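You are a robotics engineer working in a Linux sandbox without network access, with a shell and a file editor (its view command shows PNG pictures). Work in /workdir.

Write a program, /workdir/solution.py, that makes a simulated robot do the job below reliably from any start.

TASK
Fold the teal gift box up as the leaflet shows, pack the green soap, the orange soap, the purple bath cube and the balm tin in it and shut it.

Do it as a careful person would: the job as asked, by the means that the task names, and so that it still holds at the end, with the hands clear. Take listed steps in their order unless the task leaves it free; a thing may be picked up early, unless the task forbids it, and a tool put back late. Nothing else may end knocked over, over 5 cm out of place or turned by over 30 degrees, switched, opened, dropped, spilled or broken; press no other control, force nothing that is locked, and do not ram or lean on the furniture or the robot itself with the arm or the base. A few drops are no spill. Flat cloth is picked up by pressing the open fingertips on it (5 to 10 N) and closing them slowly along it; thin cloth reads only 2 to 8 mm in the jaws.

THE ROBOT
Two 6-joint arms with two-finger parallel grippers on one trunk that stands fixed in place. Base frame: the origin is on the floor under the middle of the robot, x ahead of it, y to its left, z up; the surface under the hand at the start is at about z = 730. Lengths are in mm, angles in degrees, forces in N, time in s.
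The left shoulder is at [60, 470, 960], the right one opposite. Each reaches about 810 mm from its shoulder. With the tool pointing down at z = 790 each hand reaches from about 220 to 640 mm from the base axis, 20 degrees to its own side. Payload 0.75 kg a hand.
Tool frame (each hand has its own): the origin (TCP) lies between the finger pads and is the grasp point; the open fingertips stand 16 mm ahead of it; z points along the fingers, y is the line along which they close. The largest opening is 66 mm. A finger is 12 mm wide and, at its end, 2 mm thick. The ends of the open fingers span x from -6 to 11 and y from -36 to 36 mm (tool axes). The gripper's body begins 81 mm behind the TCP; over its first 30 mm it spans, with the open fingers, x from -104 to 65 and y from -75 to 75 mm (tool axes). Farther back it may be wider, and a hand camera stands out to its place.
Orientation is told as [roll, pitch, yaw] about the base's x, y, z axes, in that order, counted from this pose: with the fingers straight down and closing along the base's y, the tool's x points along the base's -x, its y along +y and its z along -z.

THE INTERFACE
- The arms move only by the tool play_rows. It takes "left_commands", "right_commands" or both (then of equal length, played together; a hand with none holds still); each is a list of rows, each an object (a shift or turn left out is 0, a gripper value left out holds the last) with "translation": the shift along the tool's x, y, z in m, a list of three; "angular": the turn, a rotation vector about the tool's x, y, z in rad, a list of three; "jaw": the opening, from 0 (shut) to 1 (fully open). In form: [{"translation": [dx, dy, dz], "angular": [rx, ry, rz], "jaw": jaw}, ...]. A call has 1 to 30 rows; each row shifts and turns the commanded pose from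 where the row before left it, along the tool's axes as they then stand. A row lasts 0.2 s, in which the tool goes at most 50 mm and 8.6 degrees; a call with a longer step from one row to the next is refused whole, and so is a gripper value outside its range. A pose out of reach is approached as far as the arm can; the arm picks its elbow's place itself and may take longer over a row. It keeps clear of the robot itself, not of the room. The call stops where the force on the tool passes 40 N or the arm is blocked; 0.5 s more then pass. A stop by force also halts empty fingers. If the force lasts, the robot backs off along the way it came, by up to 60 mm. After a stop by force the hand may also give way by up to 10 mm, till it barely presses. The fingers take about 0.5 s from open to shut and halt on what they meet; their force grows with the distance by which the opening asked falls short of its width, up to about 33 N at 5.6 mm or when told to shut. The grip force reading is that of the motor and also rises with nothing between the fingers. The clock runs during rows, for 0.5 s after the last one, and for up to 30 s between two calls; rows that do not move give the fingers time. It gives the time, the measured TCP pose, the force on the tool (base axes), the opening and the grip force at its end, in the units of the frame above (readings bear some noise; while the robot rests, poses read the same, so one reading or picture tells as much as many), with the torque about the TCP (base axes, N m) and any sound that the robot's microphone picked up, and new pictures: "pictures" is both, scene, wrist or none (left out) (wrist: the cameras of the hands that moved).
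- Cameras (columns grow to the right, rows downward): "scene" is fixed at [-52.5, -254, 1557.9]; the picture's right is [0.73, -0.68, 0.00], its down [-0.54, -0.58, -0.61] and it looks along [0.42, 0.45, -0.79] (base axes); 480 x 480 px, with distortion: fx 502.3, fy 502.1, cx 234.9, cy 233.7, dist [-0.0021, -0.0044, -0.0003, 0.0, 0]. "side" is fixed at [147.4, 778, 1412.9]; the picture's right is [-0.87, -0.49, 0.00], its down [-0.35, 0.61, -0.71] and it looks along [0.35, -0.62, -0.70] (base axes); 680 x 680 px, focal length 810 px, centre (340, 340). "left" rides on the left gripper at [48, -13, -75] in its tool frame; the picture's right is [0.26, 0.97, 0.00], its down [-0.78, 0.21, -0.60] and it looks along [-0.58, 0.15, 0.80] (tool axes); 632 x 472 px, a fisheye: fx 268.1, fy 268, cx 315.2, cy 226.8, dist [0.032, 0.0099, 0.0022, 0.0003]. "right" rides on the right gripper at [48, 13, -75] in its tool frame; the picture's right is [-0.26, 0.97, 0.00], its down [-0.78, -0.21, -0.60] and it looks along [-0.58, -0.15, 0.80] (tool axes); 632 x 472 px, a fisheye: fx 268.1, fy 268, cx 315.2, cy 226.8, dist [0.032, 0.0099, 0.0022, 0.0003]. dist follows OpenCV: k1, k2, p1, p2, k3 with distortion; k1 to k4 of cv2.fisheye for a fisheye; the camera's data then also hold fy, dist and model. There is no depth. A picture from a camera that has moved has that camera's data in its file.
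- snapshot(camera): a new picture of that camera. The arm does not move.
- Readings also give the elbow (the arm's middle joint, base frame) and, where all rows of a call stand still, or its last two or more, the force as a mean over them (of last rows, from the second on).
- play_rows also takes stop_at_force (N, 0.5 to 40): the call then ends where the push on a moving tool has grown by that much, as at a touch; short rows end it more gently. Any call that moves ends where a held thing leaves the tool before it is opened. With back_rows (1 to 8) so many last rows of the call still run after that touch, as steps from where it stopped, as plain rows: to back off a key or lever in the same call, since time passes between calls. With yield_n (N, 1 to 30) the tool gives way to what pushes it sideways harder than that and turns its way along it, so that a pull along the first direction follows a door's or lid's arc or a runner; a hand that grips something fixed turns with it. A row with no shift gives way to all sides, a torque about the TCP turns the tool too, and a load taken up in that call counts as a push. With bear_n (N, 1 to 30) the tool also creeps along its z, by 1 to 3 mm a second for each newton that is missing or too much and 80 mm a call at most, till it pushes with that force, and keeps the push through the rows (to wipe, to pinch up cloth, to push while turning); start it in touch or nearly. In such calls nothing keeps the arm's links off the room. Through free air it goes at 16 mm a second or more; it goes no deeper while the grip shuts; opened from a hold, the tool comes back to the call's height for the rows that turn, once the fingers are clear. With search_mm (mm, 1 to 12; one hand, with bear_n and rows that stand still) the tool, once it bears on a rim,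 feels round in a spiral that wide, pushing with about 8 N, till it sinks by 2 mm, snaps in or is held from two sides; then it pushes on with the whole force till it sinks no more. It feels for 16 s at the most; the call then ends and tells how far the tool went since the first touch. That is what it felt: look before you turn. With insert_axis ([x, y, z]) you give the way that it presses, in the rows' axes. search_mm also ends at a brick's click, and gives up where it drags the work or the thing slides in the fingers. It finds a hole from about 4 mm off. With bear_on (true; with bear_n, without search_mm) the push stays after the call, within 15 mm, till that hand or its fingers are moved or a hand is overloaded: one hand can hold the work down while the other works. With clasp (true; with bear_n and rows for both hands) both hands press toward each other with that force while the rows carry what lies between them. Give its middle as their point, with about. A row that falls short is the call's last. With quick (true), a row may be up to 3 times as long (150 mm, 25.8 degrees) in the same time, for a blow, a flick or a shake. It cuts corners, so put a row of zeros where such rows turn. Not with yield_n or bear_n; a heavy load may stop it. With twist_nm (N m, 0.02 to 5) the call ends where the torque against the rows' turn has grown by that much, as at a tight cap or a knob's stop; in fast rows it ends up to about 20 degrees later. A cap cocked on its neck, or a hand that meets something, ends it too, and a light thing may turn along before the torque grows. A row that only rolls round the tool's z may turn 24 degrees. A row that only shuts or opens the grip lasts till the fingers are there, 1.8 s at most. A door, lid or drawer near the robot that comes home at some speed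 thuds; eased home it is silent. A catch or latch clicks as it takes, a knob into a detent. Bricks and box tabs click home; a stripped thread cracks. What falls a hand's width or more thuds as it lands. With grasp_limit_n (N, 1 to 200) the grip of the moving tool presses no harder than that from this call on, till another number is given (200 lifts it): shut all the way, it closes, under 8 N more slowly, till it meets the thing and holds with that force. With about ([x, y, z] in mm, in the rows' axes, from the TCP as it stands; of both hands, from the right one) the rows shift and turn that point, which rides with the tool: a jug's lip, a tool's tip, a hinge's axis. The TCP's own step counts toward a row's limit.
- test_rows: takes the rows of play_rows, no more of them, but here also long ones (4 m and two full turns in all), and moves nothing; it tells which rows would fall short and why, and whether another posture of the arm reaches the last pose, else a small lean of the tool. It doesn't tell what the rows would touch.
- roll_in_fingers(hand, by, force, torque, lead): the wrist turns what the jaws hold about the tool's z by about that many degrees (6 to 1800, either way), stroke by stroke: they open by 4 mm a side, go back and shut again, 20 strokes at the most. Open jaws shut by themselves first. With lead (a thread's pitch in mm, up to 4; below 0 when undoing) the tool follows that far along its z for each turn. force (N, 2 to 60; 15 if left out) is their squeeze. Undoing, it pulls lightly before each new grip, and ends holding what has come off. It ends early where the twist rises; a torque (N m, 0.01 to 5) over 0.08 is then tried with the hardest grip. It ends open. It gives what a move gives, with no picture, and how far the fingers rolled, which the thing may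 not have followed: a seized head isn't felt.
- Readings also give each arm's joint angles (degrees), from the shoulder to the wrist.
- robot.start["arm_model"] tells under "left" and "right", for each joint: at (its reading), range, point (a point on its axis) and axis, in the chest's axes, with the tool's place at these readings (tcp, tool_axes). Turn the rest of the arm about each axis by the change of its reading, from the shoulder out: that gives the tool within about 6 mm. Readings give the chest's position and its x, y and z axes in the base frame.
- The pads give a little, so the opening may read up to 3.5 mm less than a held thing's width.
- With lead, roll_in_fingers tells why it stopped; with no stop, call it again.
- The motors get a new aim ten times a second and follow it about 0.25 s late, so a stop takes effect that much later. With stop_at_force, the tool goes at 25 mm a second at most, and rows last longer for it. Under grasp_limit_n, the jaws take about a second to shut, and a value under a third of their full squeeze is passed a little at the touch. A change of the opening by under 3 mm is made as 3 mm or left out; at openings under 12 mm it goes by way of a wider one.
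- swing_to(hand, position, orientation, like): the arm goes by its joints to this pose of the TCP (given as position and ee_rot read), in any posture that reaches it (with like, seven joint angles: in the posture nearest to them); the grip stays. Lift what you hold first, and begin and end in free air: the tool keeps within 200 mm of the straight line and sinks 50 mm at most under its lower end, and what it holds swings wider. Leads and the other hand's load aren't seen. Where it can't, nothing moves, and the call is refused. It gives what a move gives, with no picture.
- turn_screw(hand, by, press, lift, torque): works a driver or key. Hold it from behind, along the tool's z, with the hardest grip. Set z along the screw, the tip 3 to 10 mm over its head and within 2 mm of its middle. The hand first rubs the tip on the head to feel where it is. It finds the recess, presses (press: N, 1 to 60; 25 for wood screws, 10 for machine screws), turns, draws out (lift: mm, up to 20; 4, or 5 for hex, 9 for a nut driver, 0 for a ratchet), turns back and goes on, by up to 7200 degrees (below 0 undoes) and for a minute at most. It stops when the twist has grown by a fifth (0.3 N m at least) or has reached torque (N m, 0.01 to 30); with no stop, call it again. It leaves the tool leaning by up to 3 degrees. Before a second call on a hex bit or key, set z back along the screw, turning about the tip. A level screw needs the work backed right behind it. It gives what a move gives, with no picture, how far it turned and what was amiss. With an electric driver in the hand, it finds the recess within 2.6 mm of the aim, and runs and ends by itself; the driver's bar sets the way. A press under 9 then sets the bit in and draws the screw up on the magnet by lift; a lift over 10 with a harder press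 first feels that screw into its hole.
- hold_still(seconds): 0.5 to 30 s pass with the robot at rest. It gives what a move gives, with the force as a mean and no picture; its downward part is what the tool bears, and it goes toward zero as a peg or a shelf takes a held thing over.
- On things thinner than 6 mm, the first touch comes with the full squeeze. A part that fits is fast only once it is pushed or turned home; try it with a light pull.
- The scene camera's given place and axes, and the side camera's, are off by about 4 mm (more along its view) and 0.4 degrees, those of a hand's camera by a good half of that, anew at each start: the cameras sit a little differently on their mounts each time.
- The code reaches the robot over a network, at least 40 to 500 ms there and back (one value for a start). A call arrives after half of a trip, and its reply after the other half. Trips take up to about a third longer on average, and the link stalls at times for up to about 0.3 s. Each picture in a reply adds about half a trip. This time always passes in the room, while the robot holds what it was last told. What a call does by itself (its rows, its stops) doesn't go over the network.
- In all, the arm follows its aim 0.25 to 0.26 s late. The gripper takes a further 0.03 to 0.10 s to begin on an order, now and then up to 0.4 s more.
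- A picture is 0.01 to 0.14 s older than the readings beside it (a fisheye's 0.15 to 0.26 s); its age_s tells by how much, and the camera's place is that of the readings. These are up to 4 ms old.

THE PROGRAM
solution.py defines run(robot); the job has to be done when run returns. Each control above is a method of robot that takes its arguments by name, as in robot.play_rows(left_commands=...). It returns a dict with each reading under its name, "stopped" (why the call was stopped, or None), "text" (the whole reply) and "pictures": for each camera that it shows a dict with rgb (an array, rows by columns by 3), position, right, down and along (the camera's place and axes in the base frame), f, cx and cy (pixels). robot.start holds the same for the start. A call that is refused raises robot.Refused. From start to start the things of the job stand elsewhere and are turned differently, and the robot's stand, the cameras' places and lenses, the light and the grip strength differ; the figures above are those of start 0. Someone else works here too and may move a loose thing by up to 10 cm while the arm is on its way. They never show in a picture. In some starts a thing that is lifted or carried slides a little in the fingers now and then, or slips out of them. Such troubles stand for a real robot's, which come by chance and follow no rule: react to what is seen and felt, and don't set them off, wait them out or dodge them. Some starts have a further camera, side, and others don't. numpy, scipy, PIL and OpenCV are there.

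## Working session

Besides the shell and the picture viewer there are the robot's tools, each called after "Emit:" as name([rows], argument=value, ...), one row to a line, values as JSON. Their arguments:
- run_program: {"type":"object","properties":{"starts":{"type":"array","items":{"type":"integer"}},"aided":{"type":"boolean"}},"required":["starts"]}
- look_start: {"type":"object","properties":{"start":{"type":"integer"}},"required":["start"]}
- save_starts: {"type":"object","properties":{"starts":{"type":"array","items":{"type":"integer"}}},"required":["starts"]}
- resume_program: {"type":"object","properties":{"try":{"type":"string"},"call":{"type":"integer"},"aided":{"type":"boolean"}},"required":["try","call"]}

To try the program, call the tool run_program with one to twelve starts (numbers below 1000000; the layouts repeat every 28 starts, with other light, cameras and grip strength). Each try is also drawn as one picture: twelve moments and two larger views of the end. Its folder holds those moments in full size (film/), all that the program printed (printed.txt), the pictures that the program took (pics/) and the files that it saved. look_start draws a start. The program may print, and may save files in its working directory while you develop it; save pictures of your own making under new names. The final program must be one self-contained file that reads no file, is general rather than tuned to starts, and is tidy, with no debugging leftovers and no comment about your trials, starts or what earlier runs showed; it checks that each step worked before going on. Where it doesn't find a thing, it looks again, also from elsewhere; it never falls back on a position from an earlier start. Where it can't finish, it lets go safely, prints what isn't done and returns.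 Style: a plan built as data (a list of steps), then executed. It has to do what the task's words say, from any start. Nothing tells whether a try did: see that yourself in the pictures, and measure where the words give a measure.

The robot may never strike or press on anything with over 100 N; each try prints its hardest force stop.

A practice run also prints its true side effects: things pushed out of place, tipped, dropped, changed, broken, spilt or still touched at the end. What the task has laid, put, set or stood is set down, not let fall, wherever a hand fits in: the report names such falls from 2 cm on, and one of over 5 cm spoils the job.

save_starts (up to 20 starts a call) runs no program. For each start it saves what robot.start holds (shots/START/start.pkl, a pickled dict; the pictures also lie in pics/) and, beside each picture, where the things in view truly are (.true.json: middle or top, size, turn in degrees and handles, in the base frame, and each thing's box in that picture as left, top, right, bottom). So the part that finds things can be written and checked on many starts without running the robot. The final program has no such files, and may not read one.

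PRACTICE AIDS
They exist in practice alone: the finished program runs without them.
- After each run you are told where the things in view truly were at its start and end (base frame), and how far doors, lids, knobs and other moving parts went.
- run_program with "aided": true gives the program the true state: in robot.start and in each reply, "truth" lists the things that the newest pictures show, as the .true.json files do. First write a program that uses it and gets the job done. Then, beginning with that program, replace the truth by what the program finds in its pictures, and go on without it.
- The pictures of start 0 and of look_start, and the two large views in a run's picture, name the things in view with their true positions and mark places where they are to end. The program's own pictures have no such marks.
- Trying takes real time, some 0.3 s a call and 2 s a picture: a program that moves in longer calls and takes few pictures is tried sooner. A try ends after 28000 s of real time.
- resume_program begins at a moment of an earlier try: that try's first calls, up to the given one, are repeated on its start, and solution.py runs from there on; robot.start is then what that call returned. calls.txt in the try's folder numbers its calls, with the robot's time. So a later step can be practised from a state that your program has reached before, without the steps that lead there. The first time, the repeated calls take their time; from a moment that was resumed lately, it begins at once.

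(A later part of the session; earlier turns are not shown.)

```bash
cd /workdir; cat src/d_world.py src/f_survey.py
```

```text
BOX, ANGLES = slice(0, 3), slice(3, 17)
ARM = {"left": slice(17, 34), "right": slice(34, 51)}
FOUND, SURE = 0.6, 0.86  # Shares of the box's edges that a picture has to confirm: at the least, and to need no second one.
ARM_SPREAD = vec(0.8, 0.8, 1, 3, 3, 3, 2, 2, 2, 0.2, 0.2, 0.8, 0.8, 0.8, 0.25, 0.25, 0.25)


def screws(axes, points):
    """Velocity fields of turns by one degree."""
    return np.radians(np.hstack([axes, np.cross(points, axes)]))


SLIDES = np.hstack([np.zeros((3, 3)), np.eye(3)])


def lying(x, y, yaw):
    return shift(x, y, TABLE + CARD / 2) @ turn(Z, yaw)


class World:
    """A Kalman filter over the box's place, its creases and the errors of the arms' readings.

    An arm's error consists of six joint offsets, a shift and a tilt of its foot, and a passing rest.
    """

    def __init__(self, chains):
        self.chains = chains
        self.looks, self.locked = dict.fromkeys(HANDS, 0), set()
        self.x = np.zeros(51)
        self.cov = np.diag(np.r_[15, 15, 3, np.full(14, 0.2), ARM_SPREAD, ARM_SPREAD] ** 2)

    def box(self):
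        return lying(*self.x[BOX])

    def put(self, pose, mm, degrees):
        """Takes it that the box has been moved to about this pose."""
        self.x[BOX] = *pose[:2, 3], np.degrees(np.arctan2(pose[1, 0], pose[0, 0]))
        self.loosen(mm, degrees)

    def panels(self):
        return placed_panels(self.box(), self.x[ANGLES])

    def angle(self, panel):
        return self.x[2 + INDEX[panel]]

    def spread(self, panel):
        return np.sqrt(np.diag(self.cov))[2 + INDEX[panel]]

    def unsure(self):
        return [panel for panel in NAMES[1:] if self.spread(panel) > 5]

    def height(self):
        return edge_points(self.panels())[:, 2].max() - TABLE

    def crease(self, panel):
        return self.panels()[PARENT[INDEX[panel]]] @ CREASE[INDEX[panel]]

    def gap(self, points):
        """How near points come to the card."""
        poses = self.panels()
        local = (points - poses[:, None, :3, 3]) @ poses[:, :3, :3]
        outside = (local[..., :2] @ BOUNDS[:, :, :2].transpose(0, 2, 1) + BOUNDS[:, None, :, 2]).max(2)
        return np.hypot(outside.clip(0), local[..., 2]).min()

    def expect(self, panel, angle, spread):
        if panel not in self.locked:
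            i = 2 + INDEX[panel]
            self.cov[i, :] = self.cov[:, i] = 0
            self.x[i], self.cov[i, i] = angle, spread ** 2

    def lock(self, *panels):
        """Takes it that panels stand square for good."""
        for panel in panels:
            self.expect(panel, 90, 0.1)
        self.locked.update(panels)

    def attempt(self, panel, angle, spread):
        """Expects a panel at an angle, without ruling out that it stays as it is."""
        self.expect(panel, angle, max(spread, abs(angle - self.angle(panel)) / 2.5))

    def doubt(self, degrees, *panels):
        for panel in set(panels) - self.locked:
            self.cov[2 + INDEX[panel], 2 + INDEX[panel]] += degrees ** 2

    def loosen(self, mm, degrees):
        self.cov[BOX, BOX] += np.diag([mm, mm, degrees]) ** 2

    def arm_moved(self, hand, degrees):
        keep = np.exp(-degrees / 40)
        rest = slice(ARM[hand].start + 11, ARM[hand].stop)
        self.x[rest] *= keep
        self.cov[rest, :] *= keep
        self.cov[:, rest] *= keep
        self.cov[rest, rest] += np.diag(ARM_SPREAD[11:] ** 2) * (1 - keep ** 2)

    def foot(self, hand):
        error = self.x[ARM[hand]]
        return shift(*error[6:9]) @ turn((*error[9:11], 0), about=self.chains[hand].shoulder)

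    def tip(self, hand, q):
        """Where the fingertips truly are at these joint readings."""
        error = self.x[ARM[hand]]
        return displaced(self.foot(hand) @ self.chains[hand].forward(q + error[:6])[0], error[11:14], error[14:])

    def joints(self, hand, pose, q=None):
        error = self.x[ARM[hand]]
        plain = inverse(self.foot(hand)) @ displaced(pose, -error[11:14], -error[14:])
        q, miss = self.chains[hand].solve(plain, None if q is None else q + error[:6])
        return q - error[:6], miss

    def misses(self, hand, q, mount, picture, k, target, normal):
        """How far edge points lie from their targets in the picture, and how that changes with the state."""
        camera, poses = self.tip(hand, q) @ mount, self.panels()
        points = self.edges(camera)[0][k]
        miss, *moved = (((picture.pixels(apply(inverse(camera), points + 0.05 * way)) - target) * normal).sum(1)
                        for way in (0 * X, X, Y, Z))
        gradient = (np.array(moved) - miss).T / 0.05
        creases = np.array([poses[PARENT[i]] @ CREASE[i] for i in range(1, len(NAMES))])
        tip, joints, axes = self.chains[hand].forward(q)
        wrench = np.hstack([np.cross(points, gradient), gradient])
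        slopes = np.zeros((len(points), len(self.x)))
        slopes[:, BOX] = wrench @ np.vstack([SLIDES[:2], screws(Z, poses[0, :3, 3])]).T
        slopes[:, ANGLES] = wrench @ screws(creases[:, :3, 0], creases[:, :3, 3]).T * CARRIED[EDGE_OWNERS[k]]
        slopes[:, ARM[hand]] = -wrench @ np.vstack([screws(axes, joints), SLIDES, screws(np.eye(3)[:2], joints[1]),
                                                    SLIDES, screws(np.eye(3), tip[:3, 3])]).T
        return miss, slopes

    def edges(self, camera):
        """Outline points on the faces turned to the camera, with their directions and outward normals."""
        poses = self.panels()
        points, axes = edge_points(poses), poses[EDGE_OWNERS, :3, :3]
        outward, face = np.einsum("nij,nj->ni", axes, EDGE_NORMALS), axes[:, :, 2]
        points += face * (CARD / 2 * np.sign(((camera[:3, 3] - points) * face).sum(1)))[:, None]
        return points, np.cross(face, outward), outward

    def outline(self, picture, camera):
        """The edge points in view: their numbers, pixels and normals, and whether no card lies behind them."""
        points, along, outward = self.edges(camera)
        poses, axes, eye = self.panels(), camera[:3, :3], camera[:3, 3]
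        local = (points - eye) @ axes
        k = np.flatnonzero(picture.shows(local))
        pixels, normal = across(picture, local[k], along[k] @ axes, outward[k] @ axes)
        inside, on, near, far = (cast(poses, eye, picture.rays(pixels + off * normal) @ axes.T) for off in (-3, 0, 3, 6))
        distance, behind = norm(local[k]), np.minimum(near, far).min(0)
        faced = inside.argmin(0) == EDGE_OWNERS[k]
        keep = (on.min(0) > distance - 4) & np.isfinite(inside.min(0)) & (np.isinf(behind) | faced & (behind > distance + 8))
        return k[keep], pixels[keep], normal[keep], np.isinf(behind[keep])

    def match(self, picture, camera, span):
        """Edge points that the picture shows within span pixels, their places there, and the points that it should show."""
        k, pixels, normal, free = self.outline(picture, camera)
        if not len(k):
            return k, pixels, normal, k
        offsets = np.arange(-span - 3, span + 3.01, 0.5)
        track = pixels[:, None] + offsets[:, None] * normal[:, None]
        card, cyan = sample(picture.card, track), sample(picture.cyan, track)
        i = np.arange(6, len(offsets) - 6)
        fall = (cyan[:, i - 2] - cyan[:, i + 2]) / (np.maximum(cyan[:, i - 2], cyan[:, i + 2]).clip(0) + 15)
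        inside, outside = card[:, i - 6] + card[:, i - 4], card[:, i + 6] + card[:, i + 4]
        strength = np.where(free[:, None], fall * (outside < -0.8), np.abs(fall) * (np.abs(outside) > 0.3) * (span < 9))
        score = np.where((inside > 0.8) & (strength > 0.16), np.abs(cyan[:, i - 1] - cyan[:, i + 1]), 0)
        score = score * np.exp(-0.5 * (offsets[i] / (span + 1)) ** 2)
        best, found = score.argmax(1) + 6, score.max(1) > 1
        target = pixels + normal * (offsets[best] + 0.5 * step_place(cyan, best, 3))[:, None]
        hidden = (card[:, np.abs(offsets) <= 3] == 0).any(1)
        return k[found], target[found], normal[found], k[found | free & ~hidden]

    def search_place(self, picture, camera, spread):
        """Moves the box to where the outline of its well-known panels fits the picture best."""
        k, _, normal, free = self.outline(picture, camera)
        known = ~(CARRIED & (np.sqrt(np.diag(self.cov))[ANGLES] > 5)).any(1)[EDGE_OWNERS[k]] & free
        if known.sum() < 20:
            return
        stride = 1 + known.sum() // 150
        points, normal = self.edges(camera)[0][k[known]][::stride], normal[known][::stride]
        grid = np.stack(np.meshgrid(*[np.linspace(-2.8, 2.8, count) for count in (19, 19, 11)]), -1).reshape(-1, 3)
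        moves = grid * spread
        reach = 3 + 0.35 * spread[0] * picture.focus[0] / np.median(norm(points - camera[:3, 3]))
        arms = (points[:, :2] - self.x[:2]) @ (1, 1j)
        flat = arms * np.exp(1j * np.radians(moves[:, 2:])) + ((moves[:, :2] + self.x[:2]) @ (1, 1j))[:, None]
        pixels = picture.pixels(apply(inverse(camera), np.stack(np.broadcast_arrays(flat.real, flat.imag, points[:, 2]), -1)))
        blurred = cv2.GaussianBlur(picture.card, (0, 0), reach / 2)
        score = (sample(blurred, pixels - reach * normal) - sample(blurred, pixels + reach * normal)).mean(1)
        self.x[BOX] += moves[(score - 0.012 * norm(grid) ** 2).argmax()]

    def search_angle(self, picture, camera, panel):
        """Turns a panel to the angle at which its edges and its area fit the picture best."""
        i, mean, spread = 2 + INDEX[panel], self.angle(panel), self.spread(panel)
        angles = np.arange(np.clip(mean - 3 * spread, -12, 120), np.clip(mean + 3 * spread, 3, 135), 3.0)
        pixels = np.stack(np.meshgrid(*[np.arange(4, size, 7) for size in picture.card.shape[::-1]]), -1).reshape(-1, 2)
        card, rays = picture.card[pixels[:, 1], pixels[:, 0]], picture.rays(pixels) @ camera[:3, :3].T
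        moved = CARRIED[:, INDEX[panel] - 1]
        bare = (card != 0) & np.isinf(cast(self.panels(), camera[:3, 3], rays, ~moved)).all(0)
        scores = []
        for angle in angles:
            self.x[i] = angle
            k, _, _, due = self.match(picture, camera, 3)
            covered = np.isfinite(cast(self.panels(), camera[:3, 3], rays[bare], moved)).any(0)
            scores.append(2 * len(k) - len(due) + 0.25 * card[bare][covered].sum() - 2 * ((angle - mean) / spread) ** 2)
        self.x[i] = angles[np.argmax(scores)]

    def refine(self, hand, q, mount, picture, prior, spans):
        """Fits the whole state to the picture's edges; gives its covariance, the points that fit and those that should."""
        knowledge = np.linalg.inv(self.cov)
        for span in spans:
            k, target, normal, due = self.match(picture, self.tip(hand, q) @ mount, span)
            if len(k) < 12:
                return self.cov, k[:0], due
            for _ in range(2):
                miss, slopes = self.misses(hand, q, mount, picture, k, target, normal)
                weight = 0.2 / (max(0.7, span / 4) ** 2 + miss ** 2)
                total = knowledge + slopes.T @ (slopes * weight[:, None])
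                self.x = self.x - np.linalg.solve(total, slopes.T @ (weight * miss) + knowledge @ (self.x - prior))
        return np.linalg.inv(total), k[np.abs(miss) < 1.5], due

    def fit(self, hand, q, mount, picture):
        """Fits the state to a hand camera's picture, if the box is found in it.

        Gives the share of the box's edges that fit, and the panels that aren't where they were taken to be.
        """
        prior, camera = self.x.copy(), self.tip(hand, q) @ mount
        rough = self.looks[hand] < 3
        spread = np.sqrt(np.diag(self.cov)[BOX] + rough * vec(12, 12, 3) ** 2)
        if spread[:2].max() > 2.5:
            self.search_place(picture, camera, np.maximum(spread, (spread[:2].max(), spread[:2].max(), 1)))
        unsure = self.unsure()
        for panel in unsure + unsure[:-1]:
            self.search_angle(picture, camera, panel)
        spans = (30, 20, 12, 6, 3, 3) if rough or spread[0] > 14 else (12, 7, 4, 3, 3)
        cov, fitting, due = self.refine(hand, q, mount, picture, prior, spans)
        share = len(fitting) / max(len(due), 30)
        if share < FOUND:
            self.x = prior
            return share, []
        self.cov = cov
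        fitting, due = (np.bincount(EDGE_OWNERS[k], minlength=len(NAMES)) for k in (fitting, due))
        return share, [name for name, a, b in list(zip(NAMES, fitting, due))[1:] if b >= 15 and a < 0.12 * b]

    def belief(self):
        return self.x.copy(), self.cov.copy()

    def observe(self, hand, q, mount, picture, earlier=None):
        """Takes in a picture and gives the share that fits; goes back to an earlier belief if that suits it better."""
        share, astray = self.fit(hand, q, mount, picture)
        if earlier and share < SURE:
            kept, (self.x, self.cov) = self.belief(), (part.copy() for part in earlier)
            rival = self.fit(hand, q, mount, picture)
            if rival[0] > max(share + 0.05, FOUND):
                share, astray = rival
            else:
                self.x, self.cov = kept
        self.looks[hand] += share >= FOUND
        if hand == LEFT:
            self.doubt(30, *astray)
        return share

    def foresee(self, hand, q, mount, picture):
        """How many edge points a picture like this one would show from a posture, and the spreads that it would leave."""
        k, pixels, normal, free = self.outline(picture, self.tip(hand, q) @ mount)
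        if free.sum() < 12:
            return 0, np.sqrt(np.diag(self.cov))
        clear = free & (sample(picture.card, pixels[None])[0] != 0)
        slopes = self.misses(hand, q, mount, picture, k[clear], pixels[clear], normal[clear])[1]
        return clear.sum(), np.sqrt(np.diag(np.linalg.inv(np.linalg.inv(self.cov) + 0.05 * slopes.T @ slopes)))
CELL = 4.0
GRID = np.stack(np.meshgrid(np.arange(100, 760, CELL), np.arange(-560, 760, CELL), indexing="ij"), -1)
ITEM_HEIGHT, BOARD = 18.0, 8.0
# Length and width of each thing to be packed.
ITEMS = {"green soap": (50, 33), "orange soap": (50, 33), "purple bath cube": (36, 36), "balm tin": (37, 37)}


def from_above(view, image, z, grid=GRID):
    """An image of a view (a picture and its camera's pose), laid out on a level grid; 0 outside the picture."""
    picture, camera = view
    local = apply(inverse(camera), np.dstack([grid, np.full(grid.shape[:2], z)]))
    return sample(image, picture.pixels(local)) * picture.shows(local)


def find_blank(views):
    """Place and turn of the flat blank, and how much of its outline was seen."""
    card = np.clip(sum(from_above(view, view[0].card, TABLE) for view in views), -1, 1).astype(np.float32)
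    best = (0.0, None)
    for yaw in range(-180, 180, 3):
        inside = np.zeros((151, 151), np.uint8)
        for *_, outline in PANELS.values():
            corners = np.array(outline) @ turn(Z, yaw)[:2, :2].T / CELL + 75
            cv2.fillConvexPoly(inside, corners[:, ::-1].round().astype(np.int32), 1)
        near = cv2.dilate(inside, np.ones((15, 15), np.uint8))
        score = cv2.filter2D(card, -1, (2.0 * inside - near) / near.sum(), borderType=cv2.BORDER_CONSTANT)
        if score.max() > best[0]:
            best = (score.max(), vec(*GRID.reshape(-1, 2)[score.argmax()], yaw))
    return best


def likeness(picture, item):
    """How much each pixel has of an item's colour; reds count by what they have beyond the table's wood."""
    smooth = cv2.GaussianBlur(picture.rgb, (0, 0), 0.8)
    red, green, blue = np.moveaxis(smooth / (smooth.sum(2, keepdims=True) + 30), 2, 0)
    wood = (picture.card < -0.9) & (red > blue + 0.05)
    ruddy = red - green - (np.median((red - green)[wood]) if wood.sum() > 2000 else 0.05)
    colour = {
        "green soap": np.minimum(green - red + 0.01, 1.5 * (red - blue)) / 0.09,
        "orange soap": np.minimum(ruddy - 0.025, 2 * (green - blue) - 0.14) / 0.1 * (smooth[..., 0] > 70),
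        "purple bath cube": np.minimum(blue - green - 0.01, 5 * (red - green + 0.02)) / 0.09,
        "balm tin": (ruddy - 3 * np.maximum(green - blue, 0) - 0.02) / 0.15,
    }[item]
    return np.clip(colour, 0, 1).astype(np.float32)


def find_item(views, item, near=None):
    """How clearly an item stands out at its likeliest place, near a point or within the arms' reach, and that place."""
    total = 0
    for view in views:
        colour = from_above(view, likeness(view[0], item), TABLE + BOARD + ITEM_HEIGHT / 2)
        contrast = cv2.GaussianBlur(colour, (0, 0), 3.0) - cv2.GaussianBlur(colour, (0, 0), 8.0)
        total = total + contrast - 0.5 * cv2.GaussianBlur(colour, (0, 0), 14.0)
    total = total * ((GRID[..., 0] > 215) & (norm(GRID) < 700) if near is None else norm(GRID - near) < 40)
    return total.max(), GRID.reshape(-1, 2)[total.argmax()]


def map_clearance(views, box, items):
    """For each cell, the distance to the nearest thing that stands on the table."""
    distance = norm(GRID - box[:2, 3])
    bare, odd = np.zeros(GRID.shape[:2], bool), np.zeros(GRID.shape[:2], bool)
    for view in views:
        rgb = cv2.GaussianBlur(view[0].rgb, (0, 0), 1.0)
        warmth = from_above(view, (rgb[..., 0] - rgb[..., 2]) / (rgb[..., 0] + rgb[..., 2] + 10), TABLE)
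        card = from_above(view, view[0].card, TABLE)
        ring = (card < -0.9) & (distance < 280)
        if ring.sum() > 200:
            wood = np.median(warmth[ring])
            usual = (warmth > 0.4 * wood) & (warmth < wood + 0.22)
            bare |= (card < -0.9) & usual | (card > 0.9) & (distance < 300)
            odd |= (card < -0.9) & ~usual
    blocked = (odd & ~bare & (GRID[..., 0] > 330)).astype(np.uint8)
    blocked = cv2.morphologyEx(blocked, cv2.MORPH_OPEN, np.ones((5, 5), np.uint8))
    for place in items:
        blocked[norm(GRID - place) < 62] = 1
    blocked[GRID[..., 0] < 110] = 1
    return CELL * (cv2.distanceTransform(1 - blocked, cv2.DIST_L2, 5) - cv2.distanceTransform(blocked, cv2.DIST_L2, 5))
```

```bash
cd /workdir; cat src/e_motion.py
```

```text
OPEN = 66.0
FRICTION = vec(0.15, 0.52, 0.33, 0.13, 0.23, 0.16)  # Degrees by which each unloaded joint trails its command.
STIFFNESS = vec(2.4, 4.6, 4.0, 0.7, 1.1, 0.3)  # N m per degree

# Points of the gripper's rail and of its camera parts; below PLATFORM_TOP they keep beyond PLATFORM_EDGE.
BULK = np.array([(x, y, -h) for spans in (((-36, 28), (-77, 77), (92, 128)), ((-124, -36), (-25, 25), (110, 160)),
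                                          ((20, 63), (-29, 29), (82, 112)))
                 for x, y, h in product(*(np.linspace(a, b, (b - a) // 12 + 2) for a, b in spans))])
PLATFORM_EDGE, PLATFORM_TOP = 186.0, 842.0
PARKED = {LEFT: tool(330, 430, 930), RIGHT: tool(310, -290, 930)}
OTHER = {LEFT: RIGHT, RIGHT: LEFT}


def hand_points(width):
    """Points of the gripper and along its fingers' edges, without their tips."""
    return np.vstack([BULK, [(x, sign * (width / 2 + y), -h) for h in range(14, 68, 3) for sign in (1, -1)
                             for x in (-4.8 - 0.35 * h, 4.8 + 0.21 * h) for y in (0, 2.7 + 0.4 * h)]])


class Failed(Exception):
    """A step could not be done."""


class Arm:
    """One arm's readings and the command that it was last given."""

    def __init__(self, name, start):
        self.name = name
        self.chain = Chain(start["arm_model"][name], vec(*start["chest position"]))
        self.read(start)
        self.forget(0.75)
        self.sight = Picture(start["pictures"][name])
        self.mount = self.given_mount = inverse(self.reading) @ self.sight.pose
        self.mount_matches = 30

    def read(self, reply):
        def value(key):
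            return np.array(reply[f"{self.name}_{key}"], float)

        tool = shift(*value("position"))
        tool[:3, :3] = Rotation.from_euler("xyz", value("ee_rot"), degrees=True).as_matrix()
        self.reading = tool @ DOWN @ TIP
        self.q = self.chain.solve(self.reading, value("joint angles")[JOINTS])[0]
        self.width, self.grip, self.force = float(value("width")), float(value("grip_force")), value("contact_force")

    def sag(self, q):
        """Degrees by which each joint has to be led against the weight that it bears."""
        tip, points, axes = self.chain.forward(q)
        wrist, hand = (np.cross(axes, point - points)[:, 2] / 1000 for point in (points[4], tip[:3, 3]))
        return wrist * (0, 2.68, 1.2, 0, 0, 0) + hand * (0, 0, 0, 1.84, 0.53, 0)

    def relax(self):
        self.aim, self.way = self.q.copy(), np.zeros(6)
        self.push, self.finger, self.jaw = np.zeros(3), 0.0, None

    def forget(self, sagged=0.25):
        """After a stop the robot goes on from about where the arm is."""
        self.relax()
        self.command, self.lessons = self.chain.forward(self.q + sagged * self.sag(self.q))[0], 0

    def row(self, q, jaw, push, finger):
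        """The row that brings the joints to q, leading each by its friction and by its share of the push."""
        self.way = np.clip(self.way + (q - self.aim) / 0.08, -1, 1)
        self.aim, self.finger = q, finger
        self.push = self.push + (push - self.push) * min(1.0, 9.0 / (norm(push - self.push) + 1e-9))
        tip, points, axes = self.chain.forward(q)
        torque = np.cross(axes, apply(tip, Y * finger) - points) @ self.push / 1000
        way, sag = self.way.copy(), self.sag(q)
        way[1] = max(way[1], min(0.0, -1 - self.push[2] / 5))
        lead = sag + way * (FRICTION - (0, 0.46 * sag[1], 0, 0, 0, 0)) + torque / STIFFNESS
        wanted = self.chain.forward(q + lead)[0] @ inverse(TIP)
        last = self.command @ inverse(TIP)
        move, spin = difference(last, wanted)
        share = min(1.0, 49.0 / (norm(move) + 1e-9), 8.5 / (norm(spin) + 1e-9))
        self.command = displaced(last, share * move, share * spin) @ TIP
        row = {"translation": list(share * move @ last[:3, :3] / 1000),
               "angular": list(np.radians(share * spin @ last[:3, :3]))}
        if jaw is not None and jaw != self.jaw:
            row["jaw"], self.jaw = float(np.clip(jaw / OPEN, 0, 1)), jaw
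        return row

    def learn(self):
        """Refines what the robot's command is taken to be, from where the arm has come to rest in free air."""
        move, spin = difference(self.chain.forward(self.aim)[0], self.reading)
        self.lessons += 1
        gain = 0.8 / self.lessons
        self.command = displaced(self.command, max(gain, 0.35) * move.clip(-8 * gain - 2, 8 * gain + 2),
                                 max(0.7 * gain, 0.15) * spin.clip(-1, 1))


class Rig:
    """The robot with what is known about the room."""

    def __init__(self, robot):
        self.robot = robot
        self.arms = {hand: Arm(hand, robot.start) for hand in HANDS}
        self.world = World({hand: arm.chain for hand, arm in self.arms.items()})
        self.fixed_cameras = [name for name in robot.start["pictures"] if name not in HANDS]
        self.clearance, self.share, self.clicks, self.troubled = None, 0.0, 0, False
        self.packed, self.places, self.handed_over, self.stances = set(), {}, None, Counter()
        for hand, arm in self.arms.items():
            self.check_mount(hand, arm.sight)
            arm.sight.hide_fingers(arm.mount, OPEN)

    def check_mount(self, hand, picture):
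        arm = self.arms[hand]
        if arm.width > OPEN - 1 and arm.mount_matches < 44:
            mount, matches = fit_mount(picture, arm.given_mount, arm.width)
            if matches > arm.mount_matches:
                arm.mount, arm.mount_matches = mount, matches

    def tip(self, hand):
        return self.world.tip(hand, self.arms[hand].q)

    def goal(self, hand):
        return self.world.tip(hand, self.arms[hand].aim)

    def call(self, control, **arguments):
        reply = getattr(self.robot, control)(**arguments)
        self.clicks += str(reply.get("heard")).count("click")
        if control != "snapshot":
            for hand, arm in self.arms.items():
                before = arm.q
                arm.read(reply)
                self.world.arm_moved(hand, norm(arm.q - before))
        return reply

    def play(self, hand, postures, jaw=None, hold=0, push=(0, 0, 0), finger=0.0, **options):
        """Runs through joint postures; tells whether the run came to its end.

        The push is a force that the tips are to exert, at the place finger along their closing line.
        The jaws' opening and the push are given for all postures or for each.
        A run that is stopped while it pushes on purpose, or because card left the jaws, is taken up again.
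        """
        arm, pushes = self.arms[hand], np.broadcast_to(push, (len(postures), 3))
        rows = list(zip(postures, jaw if np.ndim(jaw) else [jaw] * len(postures), pushes))
        rows += rows[-1:] * hold
        stops, share = 0, 1.0
        while rows:
            commands = [arm.row(q, opening, share * force, finger) for q, opening, force in rows[:30]]
            reply = self.call("play_rows", **{hand + "_commands": commands}, **options)
            if any("out of reach" in key for key in reply):
                arm.forget()
                return False
            if not reply["stopped"]:
                rows = rows[30:]
                continue
            stops += 1
            emptied = "left the tool" in reply["stopped"]
            self.recover(hand)
            if stops > 3 or not (emptied or pushes.any()):
                return False
            row = re.search(r"row (\d+)", reply["stopped"])
            rows = rows[max(0, min(int(row[1]), len(rows)) - 2) if row else 0:]
            share *= 1.0 if emptied else 0.6
        return True

    def recover(self, hand):
        """A stop ends all commands, so a hand that was holding the work down takes that up again."""
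        for name, arm in self.arms.items():
            aim, push, finger = arm.aim, arm.push, arm.finger
            arm.forget()
            if name != hand and push.any():
                self.call("play_rows", **{name + "_commands": [arm.row(aim, None, push, finger) for _ in range(3)]})

    def release(self, hand, opening):
        """Opens the jaws where they stand, and makes sure of it."""
        for _ in range(3):
            self.stay(hand, jaw=opening, hold=1, grasp_limit_n=200)
            if self.arms[hand].width > opening - 4:
                return
            self.arms[hand].jaw = None
        raise Failed(f"the {hand} jaws don't open")

    def reach(self, hand, poses, q=None):
        """Joint postures along poses, as far as the arm can take them."""
        found = []
        for pose in poses:
            q, miss = self.world.joints(hand, pose, q)
            bulk = apply(pose, BULK)
            cramped = ((bulk[:, 0] < PLATFORM_EDGE) & (bulk[:, 2] < PLATFORM_TOP)).any()
            if miss > 0.5 or cramped or self.arms[hand].chain.margin(q) < 1.2:
                break
            found.append(q)
        return found

    def postures(self, hand, poses, q=None):
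        found = self.reach(hand, poses, q)
        if len(found) < len(poses):
            raise Failed(f"a pose is out of the {hand} arm's reach")
        return found

    def effort(self, hand, poses, spare=0.0):
        """How awkward it is to go to the first of these poses and through the rest; infinite if it can't be done."""
        arm, found = self.arms[hand], self.reach(hand, poses)
        if len(found) < len(poses) or min(map(arm.chain.margin, found)) < spare:
            return np.inf
        tight = max(0.0, 9 - min(map(arm.chain.margin, found)))
        return np.abs(np.diff(found, axis=0)).sum() + 0.1 * np.abs(found[0] - arm.aim).sum() + 15 * tight

    def easiest(self, hand, options, poses):
        """Of options, each with its own cost, the one whose poses suit the arm best."""
        efforts = {option: cost + self.effort(hand, poses(option)) for option, cost in options.items()}
        if not np.isfinite(min(efforts.values())):
            raise Failed(f"the work is out of the {hand} arm's reach")
        return min(efforts, key=efforts.get)

    def follow(self, hand, poses, **options):
        """Runs through poses; fails if the arm is stopped on its way."""
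        if not self.play(hand, self.postures(hand, poses, self.arms[hand].aim), **options):
            raise Failed(f"the {hand} arm was stopped")

    def move(self, hand, pose, step=30.0, swing=6.0, **options):
        self.follow(hand, line(self.goal(hand), pose, step, swing), **options)

    def check_place(self, hand, within=9.0):
        if norm((self.tip(hand) - self.goal(hand))[:3, 3]) > within:
            self.arms[hand].lessons = 0
            raise Failed(f"the {hand} hand is held off its place")

    def stay(self, hand, hold=2, **options):
        self.play(hand, [self.arms[hand].aim], hold=hold, **options)

    def wait(self, seconds):
        self.call("hold_still", seconds=seconds)

    def sweep(self, hand, start, end):
        """Joint postures straight from one to another, spaced to fit the rows' limits."""
        chain = self.arms[hand].chain
        count = int(np.abs(end - start).max() / 8) + 1
        while True:
            postures = [start + (end - start) * k / count for k in range(count + 1)]
            poses = [chain.forward(q)[0] for q in postures]
            if all(norm(move) < 42 and norm(spin) < 8 for move, spin in map(difference, poses, poses[1:])):
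                return postures[1:]
            count += 1 + count // 10

    def lifted(self, hand, q, level):
        """The posture q, with the fingertips raised to a level if they are below it."""
        pose = self.world.tip(hand, q)
        return (self.reach(hand, [shift(z=level - pose[2, 3]) @ pose], q) or [q])[0] if pose[2, 3] < level else q

    def cross(self, hand, pose, height, jaw):
        """Goes up to a height over the table, across to a place above the pose and down to it."""
        arm, here = self.arms[hand], self.goal(hand)
        rise, fall = (line(end, shift(z=max(0, TABLE + height - end[2, 3])) @ end) for end in (here, pose))
        rise = self.reach(hand, rise, arm.aim) or [arm.aim]
        last = self.postures(hand, [pose])
        fall = last + self.reach(hand, fall, last[0])
        level = min(self.world.tip(hand, q)[2, 3] for q in (rise[-1], fall[-1]))
        postures = rise + [self.lifted(hand, q, level) for q in self.sweep(hand, rise[-1], fall[-1])] + fall[::-1]
        if not self.play(hand, postures, jaw=[None] * len(rise) + [jaw] * (len(postures) - len(rise)), hold=1):
            raise Failed(f"the {hand} arm was stopped on its way")
        arm.learn()

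    def park(self, hand):
        if norm(self.goal(hand)[:3, 3] - PARKED[hand][:3, 3]) > 30:
            self.cross(hand, PARKED[hand], max(130, self.world.height() + 50) if hand == LEFT else 130, OPEN)

    def travel(self, hand, pose, height=100.0, jaw=None):
        """Crosses over to a pose; the other hand gets out of the way first, unless it is holding the work."""
        if not self.arms[OTHER[hand]].push.any():
            self.park(OTHER[hand])
        self.cross(hand, pose, height, jaw)

    def withdraw(self, hand, back=0.0, height=120.0):
        """Eases off, draws the fingers back along themselves and lifts them, as far as the arm can."""
        here = self.goal(hand)
        out = shift(z=3) @ here @ shift(z=-back)
        poses = line(here, shift(z=3) @ here, 1.5) + line(shift(z=3) @ here, out, 15)
        poses += line(out, shift(z=max(0, TABLE + height - out[2, 3])) @ out)
        self.play(hand, self.reach(hand, poses, self.arms[hand].aim))

    def picture(self, hand):
        """A picture from the hand once it has come to rest; the picture's place renews the readings."""
        arm = self.arms[hand]
        time.sleep(0.3)
        picture = Picture(self.call("snapshot", camera=hand)["pictures"][hand])
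        arm.reading = picture.pose @ inverse(arm.given_mount)
        arm.q = arm.chain.solve(arm.reading, arm.q)[0]
        self.check_mount(hand, picture)
        picture.hide_fingers(arm.mount, arm.width)
        return picture

    def fixed_views(self):
        pictures = [Picture(self.call("snapshot", camera=name)["pictures"][name]) for name in self.fixed_cameras]
        return [(picture, picture.pose) for picture in pictures]

    def view(self, hand):
        """A picture from the hand, with the camera's true pose."""
        picture = self.picture(hand)
        return picture, self.tip(hand) @ self.arms[hand].mount

    def look(self, hand, earlier=None):
        """Measures the box from where the hand is; gives the view, or None if the box isn't found in it."""
        arm, picture = self.arms[hand], self.picture(hand)
        self.share = self.world.observe(hand, arm.q, arm.mount, picture, earlier)
        return (picture, self.tip(hand) @ arm.mount) if self.share >= FOUND else None

    def settle(self, hand, target, within=2.5, look=False):
        """Brings the tips through free air to target(), which is worked out anew after a look."""
        arm = self.arms[hand]
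        for attempt in range(3):
            self.move(hand, target(), step=10, hold=2)
            if look and attempt == 0:
                self.look(hand)
            self.check_place(hand)
            arm.learn()
            if norm((self.tip(hand) - target())[:3, 3]) < within:
                return
```

```bash
cd /workdir; cat src/g_handling.py; cat dev/build.py
```

```text
SIDES = ("right side", "left side")
LEANS = {(flip, pitch): 14 * abs(pitch) for flip in (0, 180) for pitch in (0, 13, -13, 20, -20)}

# Where the box's middle has to lie for each kind of work: the best place, the ranges of x and y,
# and points in the box's frame where a hand needs room on the table.
STATIONS = {
    "sides": ((422, 235), (400, 448), (170, 340), [(165, 0), (-165, 0)]),
    "ears": ((352, 210), (335, 402), (185, 280), [(-55, -185), (74, -185)]),
    "front": ((342, 198), (325, 358), (175, 218), [(-50, -165), (0, -165)]),
    "wings": ((425, 175), (400, 465), (110, 260), [(160, 186), (0, 292)]),
    "packing": ((340, 115), (324, 362), (100, 190), [(-70, -70)]),
    "shutting": ((342, 185), (325, 360), (168, 205), [(-70, -70)]),
}


def over(y, z, flip, pitch=0.0, roll=0.0, opening=0.0):
    """In a crease's frame: jaws that close across the crease, the inner finger's tip at y and z."""
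    return shift(0, y, z) @ turn(X, roll) @ shift(y=opening / 2) @ turn(Y, pitch) @ turn(Z, flip) @ DOWN


def camera_over(point, height, yaw=0.0, lean=0.0):
    return shift(*point[:2], TABLE + height) @ turn(Z, yaw) @ tool(48, 0, 0, 0, 0, lean)


def hover(rig, hand, point, height, yaw=0.0, lean=0.0):
    """Takes the hand's camera to a height over a point, or as near to it as the arm can."""
    shoulder = rig.arms[hand].chain.shoulder[:2]
    for nearer in np.arange(0, 0.6, 0.04):
        pose = camera_over(point + nearer * (shoulder + (330, 0) - point), height, yaw, lean)
        if rig.reach(hand, [pose]):
            return rig.travel(hand, pose, height, jaw=OPEN)
    raise Failed(f"the {hand} camera can't be taken there")


def best_view(rig, height, used):
    """The left hand's pose at a height from which its camera would tell most about the box."""
    world, arm, options = rig.world, rig.arms[LEFT], []
    vaguest = max(NAMES[1:], key=world.spread)
    focus = edge_points(world.panels())[EDGE_OWNERS == INDEX[vaguest]].mean(0)
    for x, y, yaw in product((-80, 0, 80), (-60, 20, 100, 180), (-90, 0, 90)):
        point = apply(world.box(), (x, y, 0))
        pose = camera_over(point, height, yaw)
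        for q in rig.reach(LEFT, [pose]):
            count, spreads = world.foresee(LEFT, q, arm.mount, arm.sight)
            cost = spreads[ANGLES].clip(1.5).sum() + 200 / (count + 1) + 0.004 * np.abs(q - arm.aim).sum()
            cost += 0.006 * max(norm(point - focus), 120) * (world.spread(vaguest) > 5)
            options.append((cost + 10 * sum(np.abs(q - other).max() < 20 for other in used), pose))
    if not options:
        raise Failed("the left camera can't be taken over the box")
    return min(options, key=lambda option: option[0])[1]


def inspect(rig):
    """Measures the box from above, from as many places as it takes to be sure of it.

    Where it isn't found, looks again from higher up and searches more widely.
    """
    world, used, misses, view, earlier, found = rig.world, [], 0, None, None, 0
    while len(used) < 4 + misses and misses < 4:
        height = min(max(160, world.height() + 40) + 30 * misses, 260)
        rig.travel(LEFT, best_view(rig, height, used), height, jaw=OPEN)
        used.append(rig.arms[LEFT].aim)
        before, seen = world.belief(), rig.look(LEFT, earlier)
        if seen:
            view, earlier, found = seen, earlier or before, found + 1
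            if rig.share >= (SURE if found == 1 else 0.72) and set(world.unsure()) <= {"wall top"}:
                break
        elif not view:
            world.loosen(*((8, 3), (25, 8), (35, 15), (35, 15))[misses])
            world.doubt(8, *(panel for panel in NAMES[1:] if world.spread(panel) > 2))
            misses += 1
    if not view:
        raise Failed("the box isn't found")
    return view


def approach(rig, hand, pose, jaw, height=100.0):
    """Takes the hand to pose() and looks from there; a box that isn't as expected is searched for first."""
    rig.world.loosen(1.5, 0.5)
    rig.travel(hand, pose(), height, jaw)
    if not rig.look(hand) and hand == LEFT and not rig.arms[RIGHT].push.any():
        rig.world.loosen(9, 3)
        inspect(rig)
        rig.travel(hand, pose(), height, jaw)
        rig.look(hand)


def hold(rig, hand, place, press, above=42.0, height=100.0, jaw=0.0):
    """Holds the box down with the fingertips at a place in its frame."""
    world = rig.world
    approach(rig, hand, lambda: world.box() @ shift(z=above) @ place, OPEN, height)
    rig.stay(hand, jaw=jaw, hold=0, grasp_limit_n=200)
    rig.settle(hand, lambda: world.box() @ shift(z=8) @ place)
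    rig.move(hand, world.box() @ place, step=4, push=-2 * Z, hold=1)
    rig.stay(hand, push=-press * Z)


def grip_card(rig, hand, force=200):
    rig.stay(hand, jaw=0, hold=0 if force > 30 else 3, grasp_limit_n=force)
    if rig.arms[hand].width > 5:
        raise Failed("the jaws didn't shut on the card")


def pinch(rig, panel, flip, pitch=0.0):
    """Straddles a raised panel, scoops it upright and grips it; gives the grip's pose in the crease's frame."""
    world, length = rig.world, LENGTH[panel]

    def straddle():
        """The panel's free edge, the fingertips' height, and the inner fingertip's place and the opening."""
        _, out, top = polar(length, max(world.angle(panel), 12))
        low = max(3.0, top - 21 + 1.5 * (54 - length) / 2)
        foot = out * low / top
        opening = np.clip(abs(out - foot) + 14, 24, OPEN)
        return top, low, (out + foot - opening) / 2, opening

    def above():
        top, _, inner, opening = straddle()
        return world.crease(panel) @ over(inner, top + 25, flip, pitch, 0, opening)

    def around():
        _, low, inner, opening = straddle()
        return world.crease(panel) @ over(inner, low, flip, pitch, 0, opening)

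    approach(rig, LEFT, above, straddle()[3], max(100, world.height() + 30))
    rig.move(LEFT, above(), jaw=straddle()[3], grasp_limit_n=200)
    rig.settle(LEFT, around, look=world.angle(panel) < 60)
    crease, angle, depth = world.crease(panel), max(world.angle(panel), 12), straddle()[0] - straddle()[1]
    poses, jaws = [], []
    for a in [angle] * 2 + list(steps(angle, 85, 6)) if angle < 80 else []:
        _, out, top = polar(length, a)
        gap = depth * cos(a) / sin(a)
        poses.append(crease @ over(out - gap, top - depth, flip, pitch, 0, gap))
        jaws.append(max(0.0, gap - 3))
    grip = over(0, length - depth, flip, pitch)
    if poses:
        world.doubt(10, panel)
        world.loosen(8, 2)
    rig.follow(LEFT, poses + [crease @ grip] * 2, jaw=jaws + [0, 0])
    if rig.arms[LEFT].width > 4:
        grip = shift(z=4) @ grip
        rig.move(LEFT, crease @ shift(z=6) @ grip, hold=3)
        rig.move(LEFT, crease @ grip)
    grip_card(rig, LEFT)
    return grip


def on_table(points, places):
    """Points of the box's frame as complex numbers, with the box at each of the places."""
    return (points[:, :2] @ (1, 1j)) * np.exp(1j * np.radians(places[..., 2:])) + (places[..., :2] @ (1, 1j))[..., None]


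def crowding(rig, points, places):
    """By how many mm points of the box's frame come too near to other things, with the box at each of the places."""
    flat = on_table(points, places)
    cells = (np.stack([flat.real, flat.imag], -1) - GRID[0, 0]) / CELL
    room = sample(rig.clearance, cells[..., ::-1].clip(0, vec(*rig.clearance.shape[::-1]) - 1))
    room = np.where(points[:, 2] > 10, np.minimum(room, flat.real - 170), room)
    return np.maximum(0, 14 - room.min(-1))


def footprint(rig):
    return edge_points(placed_panels(np.eye(4), rig.world.x[ANGLES]))[::6]


def better_place(rig, station):
    """Where the box should be moved for a kind of work, or None if it lies well enough."""
    best, xs, ys, needed = STATIONS[station]
    points = np.vstack([footprint(rig), [(x, y, 0) for x, y in needed]])
    places = np.array([(x, y, 0) for x in np.linspace(xs[0] + 12, xs[1] - 10, 4) for y in np.arange(ys[0] + 10, ys[1] - 5, 5)])
    crowded = crowding(rig, points, places)
    choice = (6 * crowded + norm(places[:, :2] - best)).argmin()
    now = rig.world.x[BOX]
    inside = xs[0] < now[0] < xs[1] and ys[0] < now[1] < ys[1] and abs(wrap(now[2])) < 6
    near = norm(now[:2] - places[choice, :2]) < 14 or not (station == "packing" or rig.troubled)
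    return None if inside and near and crowding(rig, points, now[None])[0] < crowded[choice] + 9 else places[choice]


def strain(rig, points):
    """By how many mm points on the table, as complex numbers, lie beyond where the left hand works with ease."""
    distance = abs(points - rig.arms[LEFT].chain.shoulder[:2] @ (1, 1j))
    return np.maximum.reduce([distance - 565, 270 - distance, 262 - points.real]).clip(0)


def free_way(rig, goal, handle):
    """Poses that take the box to a place past the other things, with its point handle well within the arm's reach."""
    start, middle = rig.world.x[BOX], 48j
    share, ways, detours = np.linspace(0, 1, 41), [], []
    first, last = (place[0] + 1j * place[1] + middle * np.exp(1j * np.radians(place[2])) for place in (start, goal))
    spin = wrap(goal[2] - start[2])
    for spin in [spin] + [spin - 360 * np.sign(spin)] * int(abs(spin) > 140):
        for timing in ((0, 1), (0.3, 1), (0, 0.7), (0.3, 0.7)):
            yaw = start[2] + np.interp(share, timing, (0, spin))
            for bow in (x + 1j * y for x in range(-120, 121, 20) for y in range(-120, 121, 30)):
                centre = first + (last - first) * share + bow * np.minimum(1, 1.3 * sin(180 * share))
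                centre = centre - middle * np.exp(1j * np.radians(yaw))
                ways.append(np.stack([centre.real, centre.imag, yaw], 1))
                detours.append(abs(bow) + 10 * (timing != (0, 1)))
    ways = np.array(ways)
    crowded = crowding(rig, footprint(rig), ways[:, ::2])
    strained = strain(rig, on_table(handle[None], ways)).max((1, 2))
    way = ways[(crowded.max(1) + 2 * crowded.mean(1) + strained + 0.03 * np.array(detours)).argmin()]
    progress = np.r_[0, np.cumsum(norm(np.diff(way, axis=0) * (1, 1, 3)) + 1e-6)]
    return [lying(*(np.interp(done, progress, part) for part in way.T)) for done in steps(0, progress[-1], 12)]


def carry(rig, goal):
    """Takes the box by a raised side and slides it toward a place."""
    world = rig.world
    side = SIDES[0] if world.angle(SIDES[0]) > 60 else max(SIDES, key=world.angle)
    crease, before = CREASE[INDEX[side]], world.angle(side)
    way = [world.box()] + free_way(rig, goal, crease[:3, 3])

    def merit(lean):
        poses = [way[0] @ crease @ over(40 * cos(before), 3, *lean)] + [pose @ crease @ over(0, 33, *lean) for pose in way]
        found = rig.reach(LEFT, poses)
        return len(found) - 0.01 * LEANS[lean] + 0.03 * min([*map(rig.arms[LEFT].chain.margin, found), 20])

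    grip = crease @ pinch(rig, side, *max(LEANS, key=merit))
    way = [shift(z=1.5) @ pose @ grip for pose in free_way(rig, goal, crease[:3, 3])]
    rig.play(LEFT, rig.reach(LEFT, way, rig.arms[LEFT].aim), hold=1)
    world.put(rig.tip(LEFT) @ inverse(grip), 7, 3)
    world.attempt(side, max(before, 48), 8 if before < 70 else 2)
    rig.release(LEFT, OPEN if before < 70 else 26)
    rig.withdraw(LEFT, height=max(120, world.height() + 30))


def make_room(rig, station):
    """Brings the box to where a kind of work can be done, unless it is there."""
    for _ in range(4):
        goal, rig.troubled = better_place(rig, station), False
        if goal is None:
            return
        carry(rig, goal)
        inspect(rig)
    raise Failed("the box doesn't stay where it is put")


def slide(rig, move):
    """Drags the flat blank along with the fingertips pressed on it."""
    world, place = rig.world, tool(0, 45, CARD / 2, -rig.world.x[2])
    hold(rig, LEFT, place, 9)
    rig.move(LEFT, shift(*move) @ rig.goal(LEFT), step=12, push=-9 * Z, hold=1)
    world.put(rig.tip(LEFT) @ inverse(place), 9, 3)
    rig.withdraw(LEFT)


def survey(rig):
    """Finds the blank, learns the left arm's errors from it and maps what else stands on the table."""
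    world = rig.world
    for hand in HANDS:
        rig.cross(hand, PARKED[hand], 200, OPEN)
    views = rig.fixed_views()
    seen, place = find_blank(views)
    if seen < 0.6:
        hover(rig, LEFT, vec(400, 220), 270)
        seen, place = find_blank(views + [rig.view(LEFT)])
    if seen < 0.5:
        raise Failed("the blank isn't found")
    world.put(lying(*place), 0, 0)
    rig.places = {item: find_item(views, item)[1] for item in ITEMS}
    for offset, height, yaw, lean in (((0, 40), 170, 0, 0), ((-20, 0), 120, 80, 15), ((20, 90), 120, -80, -15)):
        hover(rig, LEFT, apply(world.box(), (*offset, 0))[:2], height, yaw, lean)
        views.append(rig.look(LEFT) or inspect(rig))
    rig.clearance = map_clearance(views, world.box(), rig.places.values())


def acquaint_right(rig):
    """Learns the right arm's errors from a few looks at the box."""
    for place in (tool(0, -260, 170, 90, -10, -20), tool(-60, -250, 120, 45, -10, -25), tool(-40, -220, 100, 0, -15, -25)):
        rig.travel(RIGHT, rig.world.box() @ place, 150, jaw=OPEN)
        rig.look(RIGHT)
"""build.py [final] [state=RUN:CALL] [until=N] [limit=S] [film=0]"""
import sys, glob
def source(): return '\n\n'.join(open(f).read() for f in sorted(glob.glob('/workdir/src/[a-z]_*.py')))
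def build(args):
    o = dict(a.split('=') for a in args if '=' in a); text = source()
    if 'final' not in args:
        state = None
        if 'state' in o:
            run, call = o['state'].split(':'); state = glob.glob(f'/workdir/runs/{run}*/state_{call}.pkl')[0]
        text += f"\n\nSTATE, UNTIL, LIMIT, FILM = {state!r}, {o.get('until')}, {o.get('limit', 2600)}, {o.get('film', '').strip('0')!r}\n" + open('/workdir/dev/tail.py').read().replace('pickle.load(', 'Loader(').replace("'rb')));", "'rb')).load());") + '''

class Loader(pickle.Unpickler):
    def find_class(s, module, name): return globals()[name] if name in ('Arm', 'Chain', 'World', 'Picture') else super().find_class(module, name)
'''
    return text
if __name__ == '__main__': open('/workdir/solution.py', 'w').write(build(sys.argv[1:]))
```

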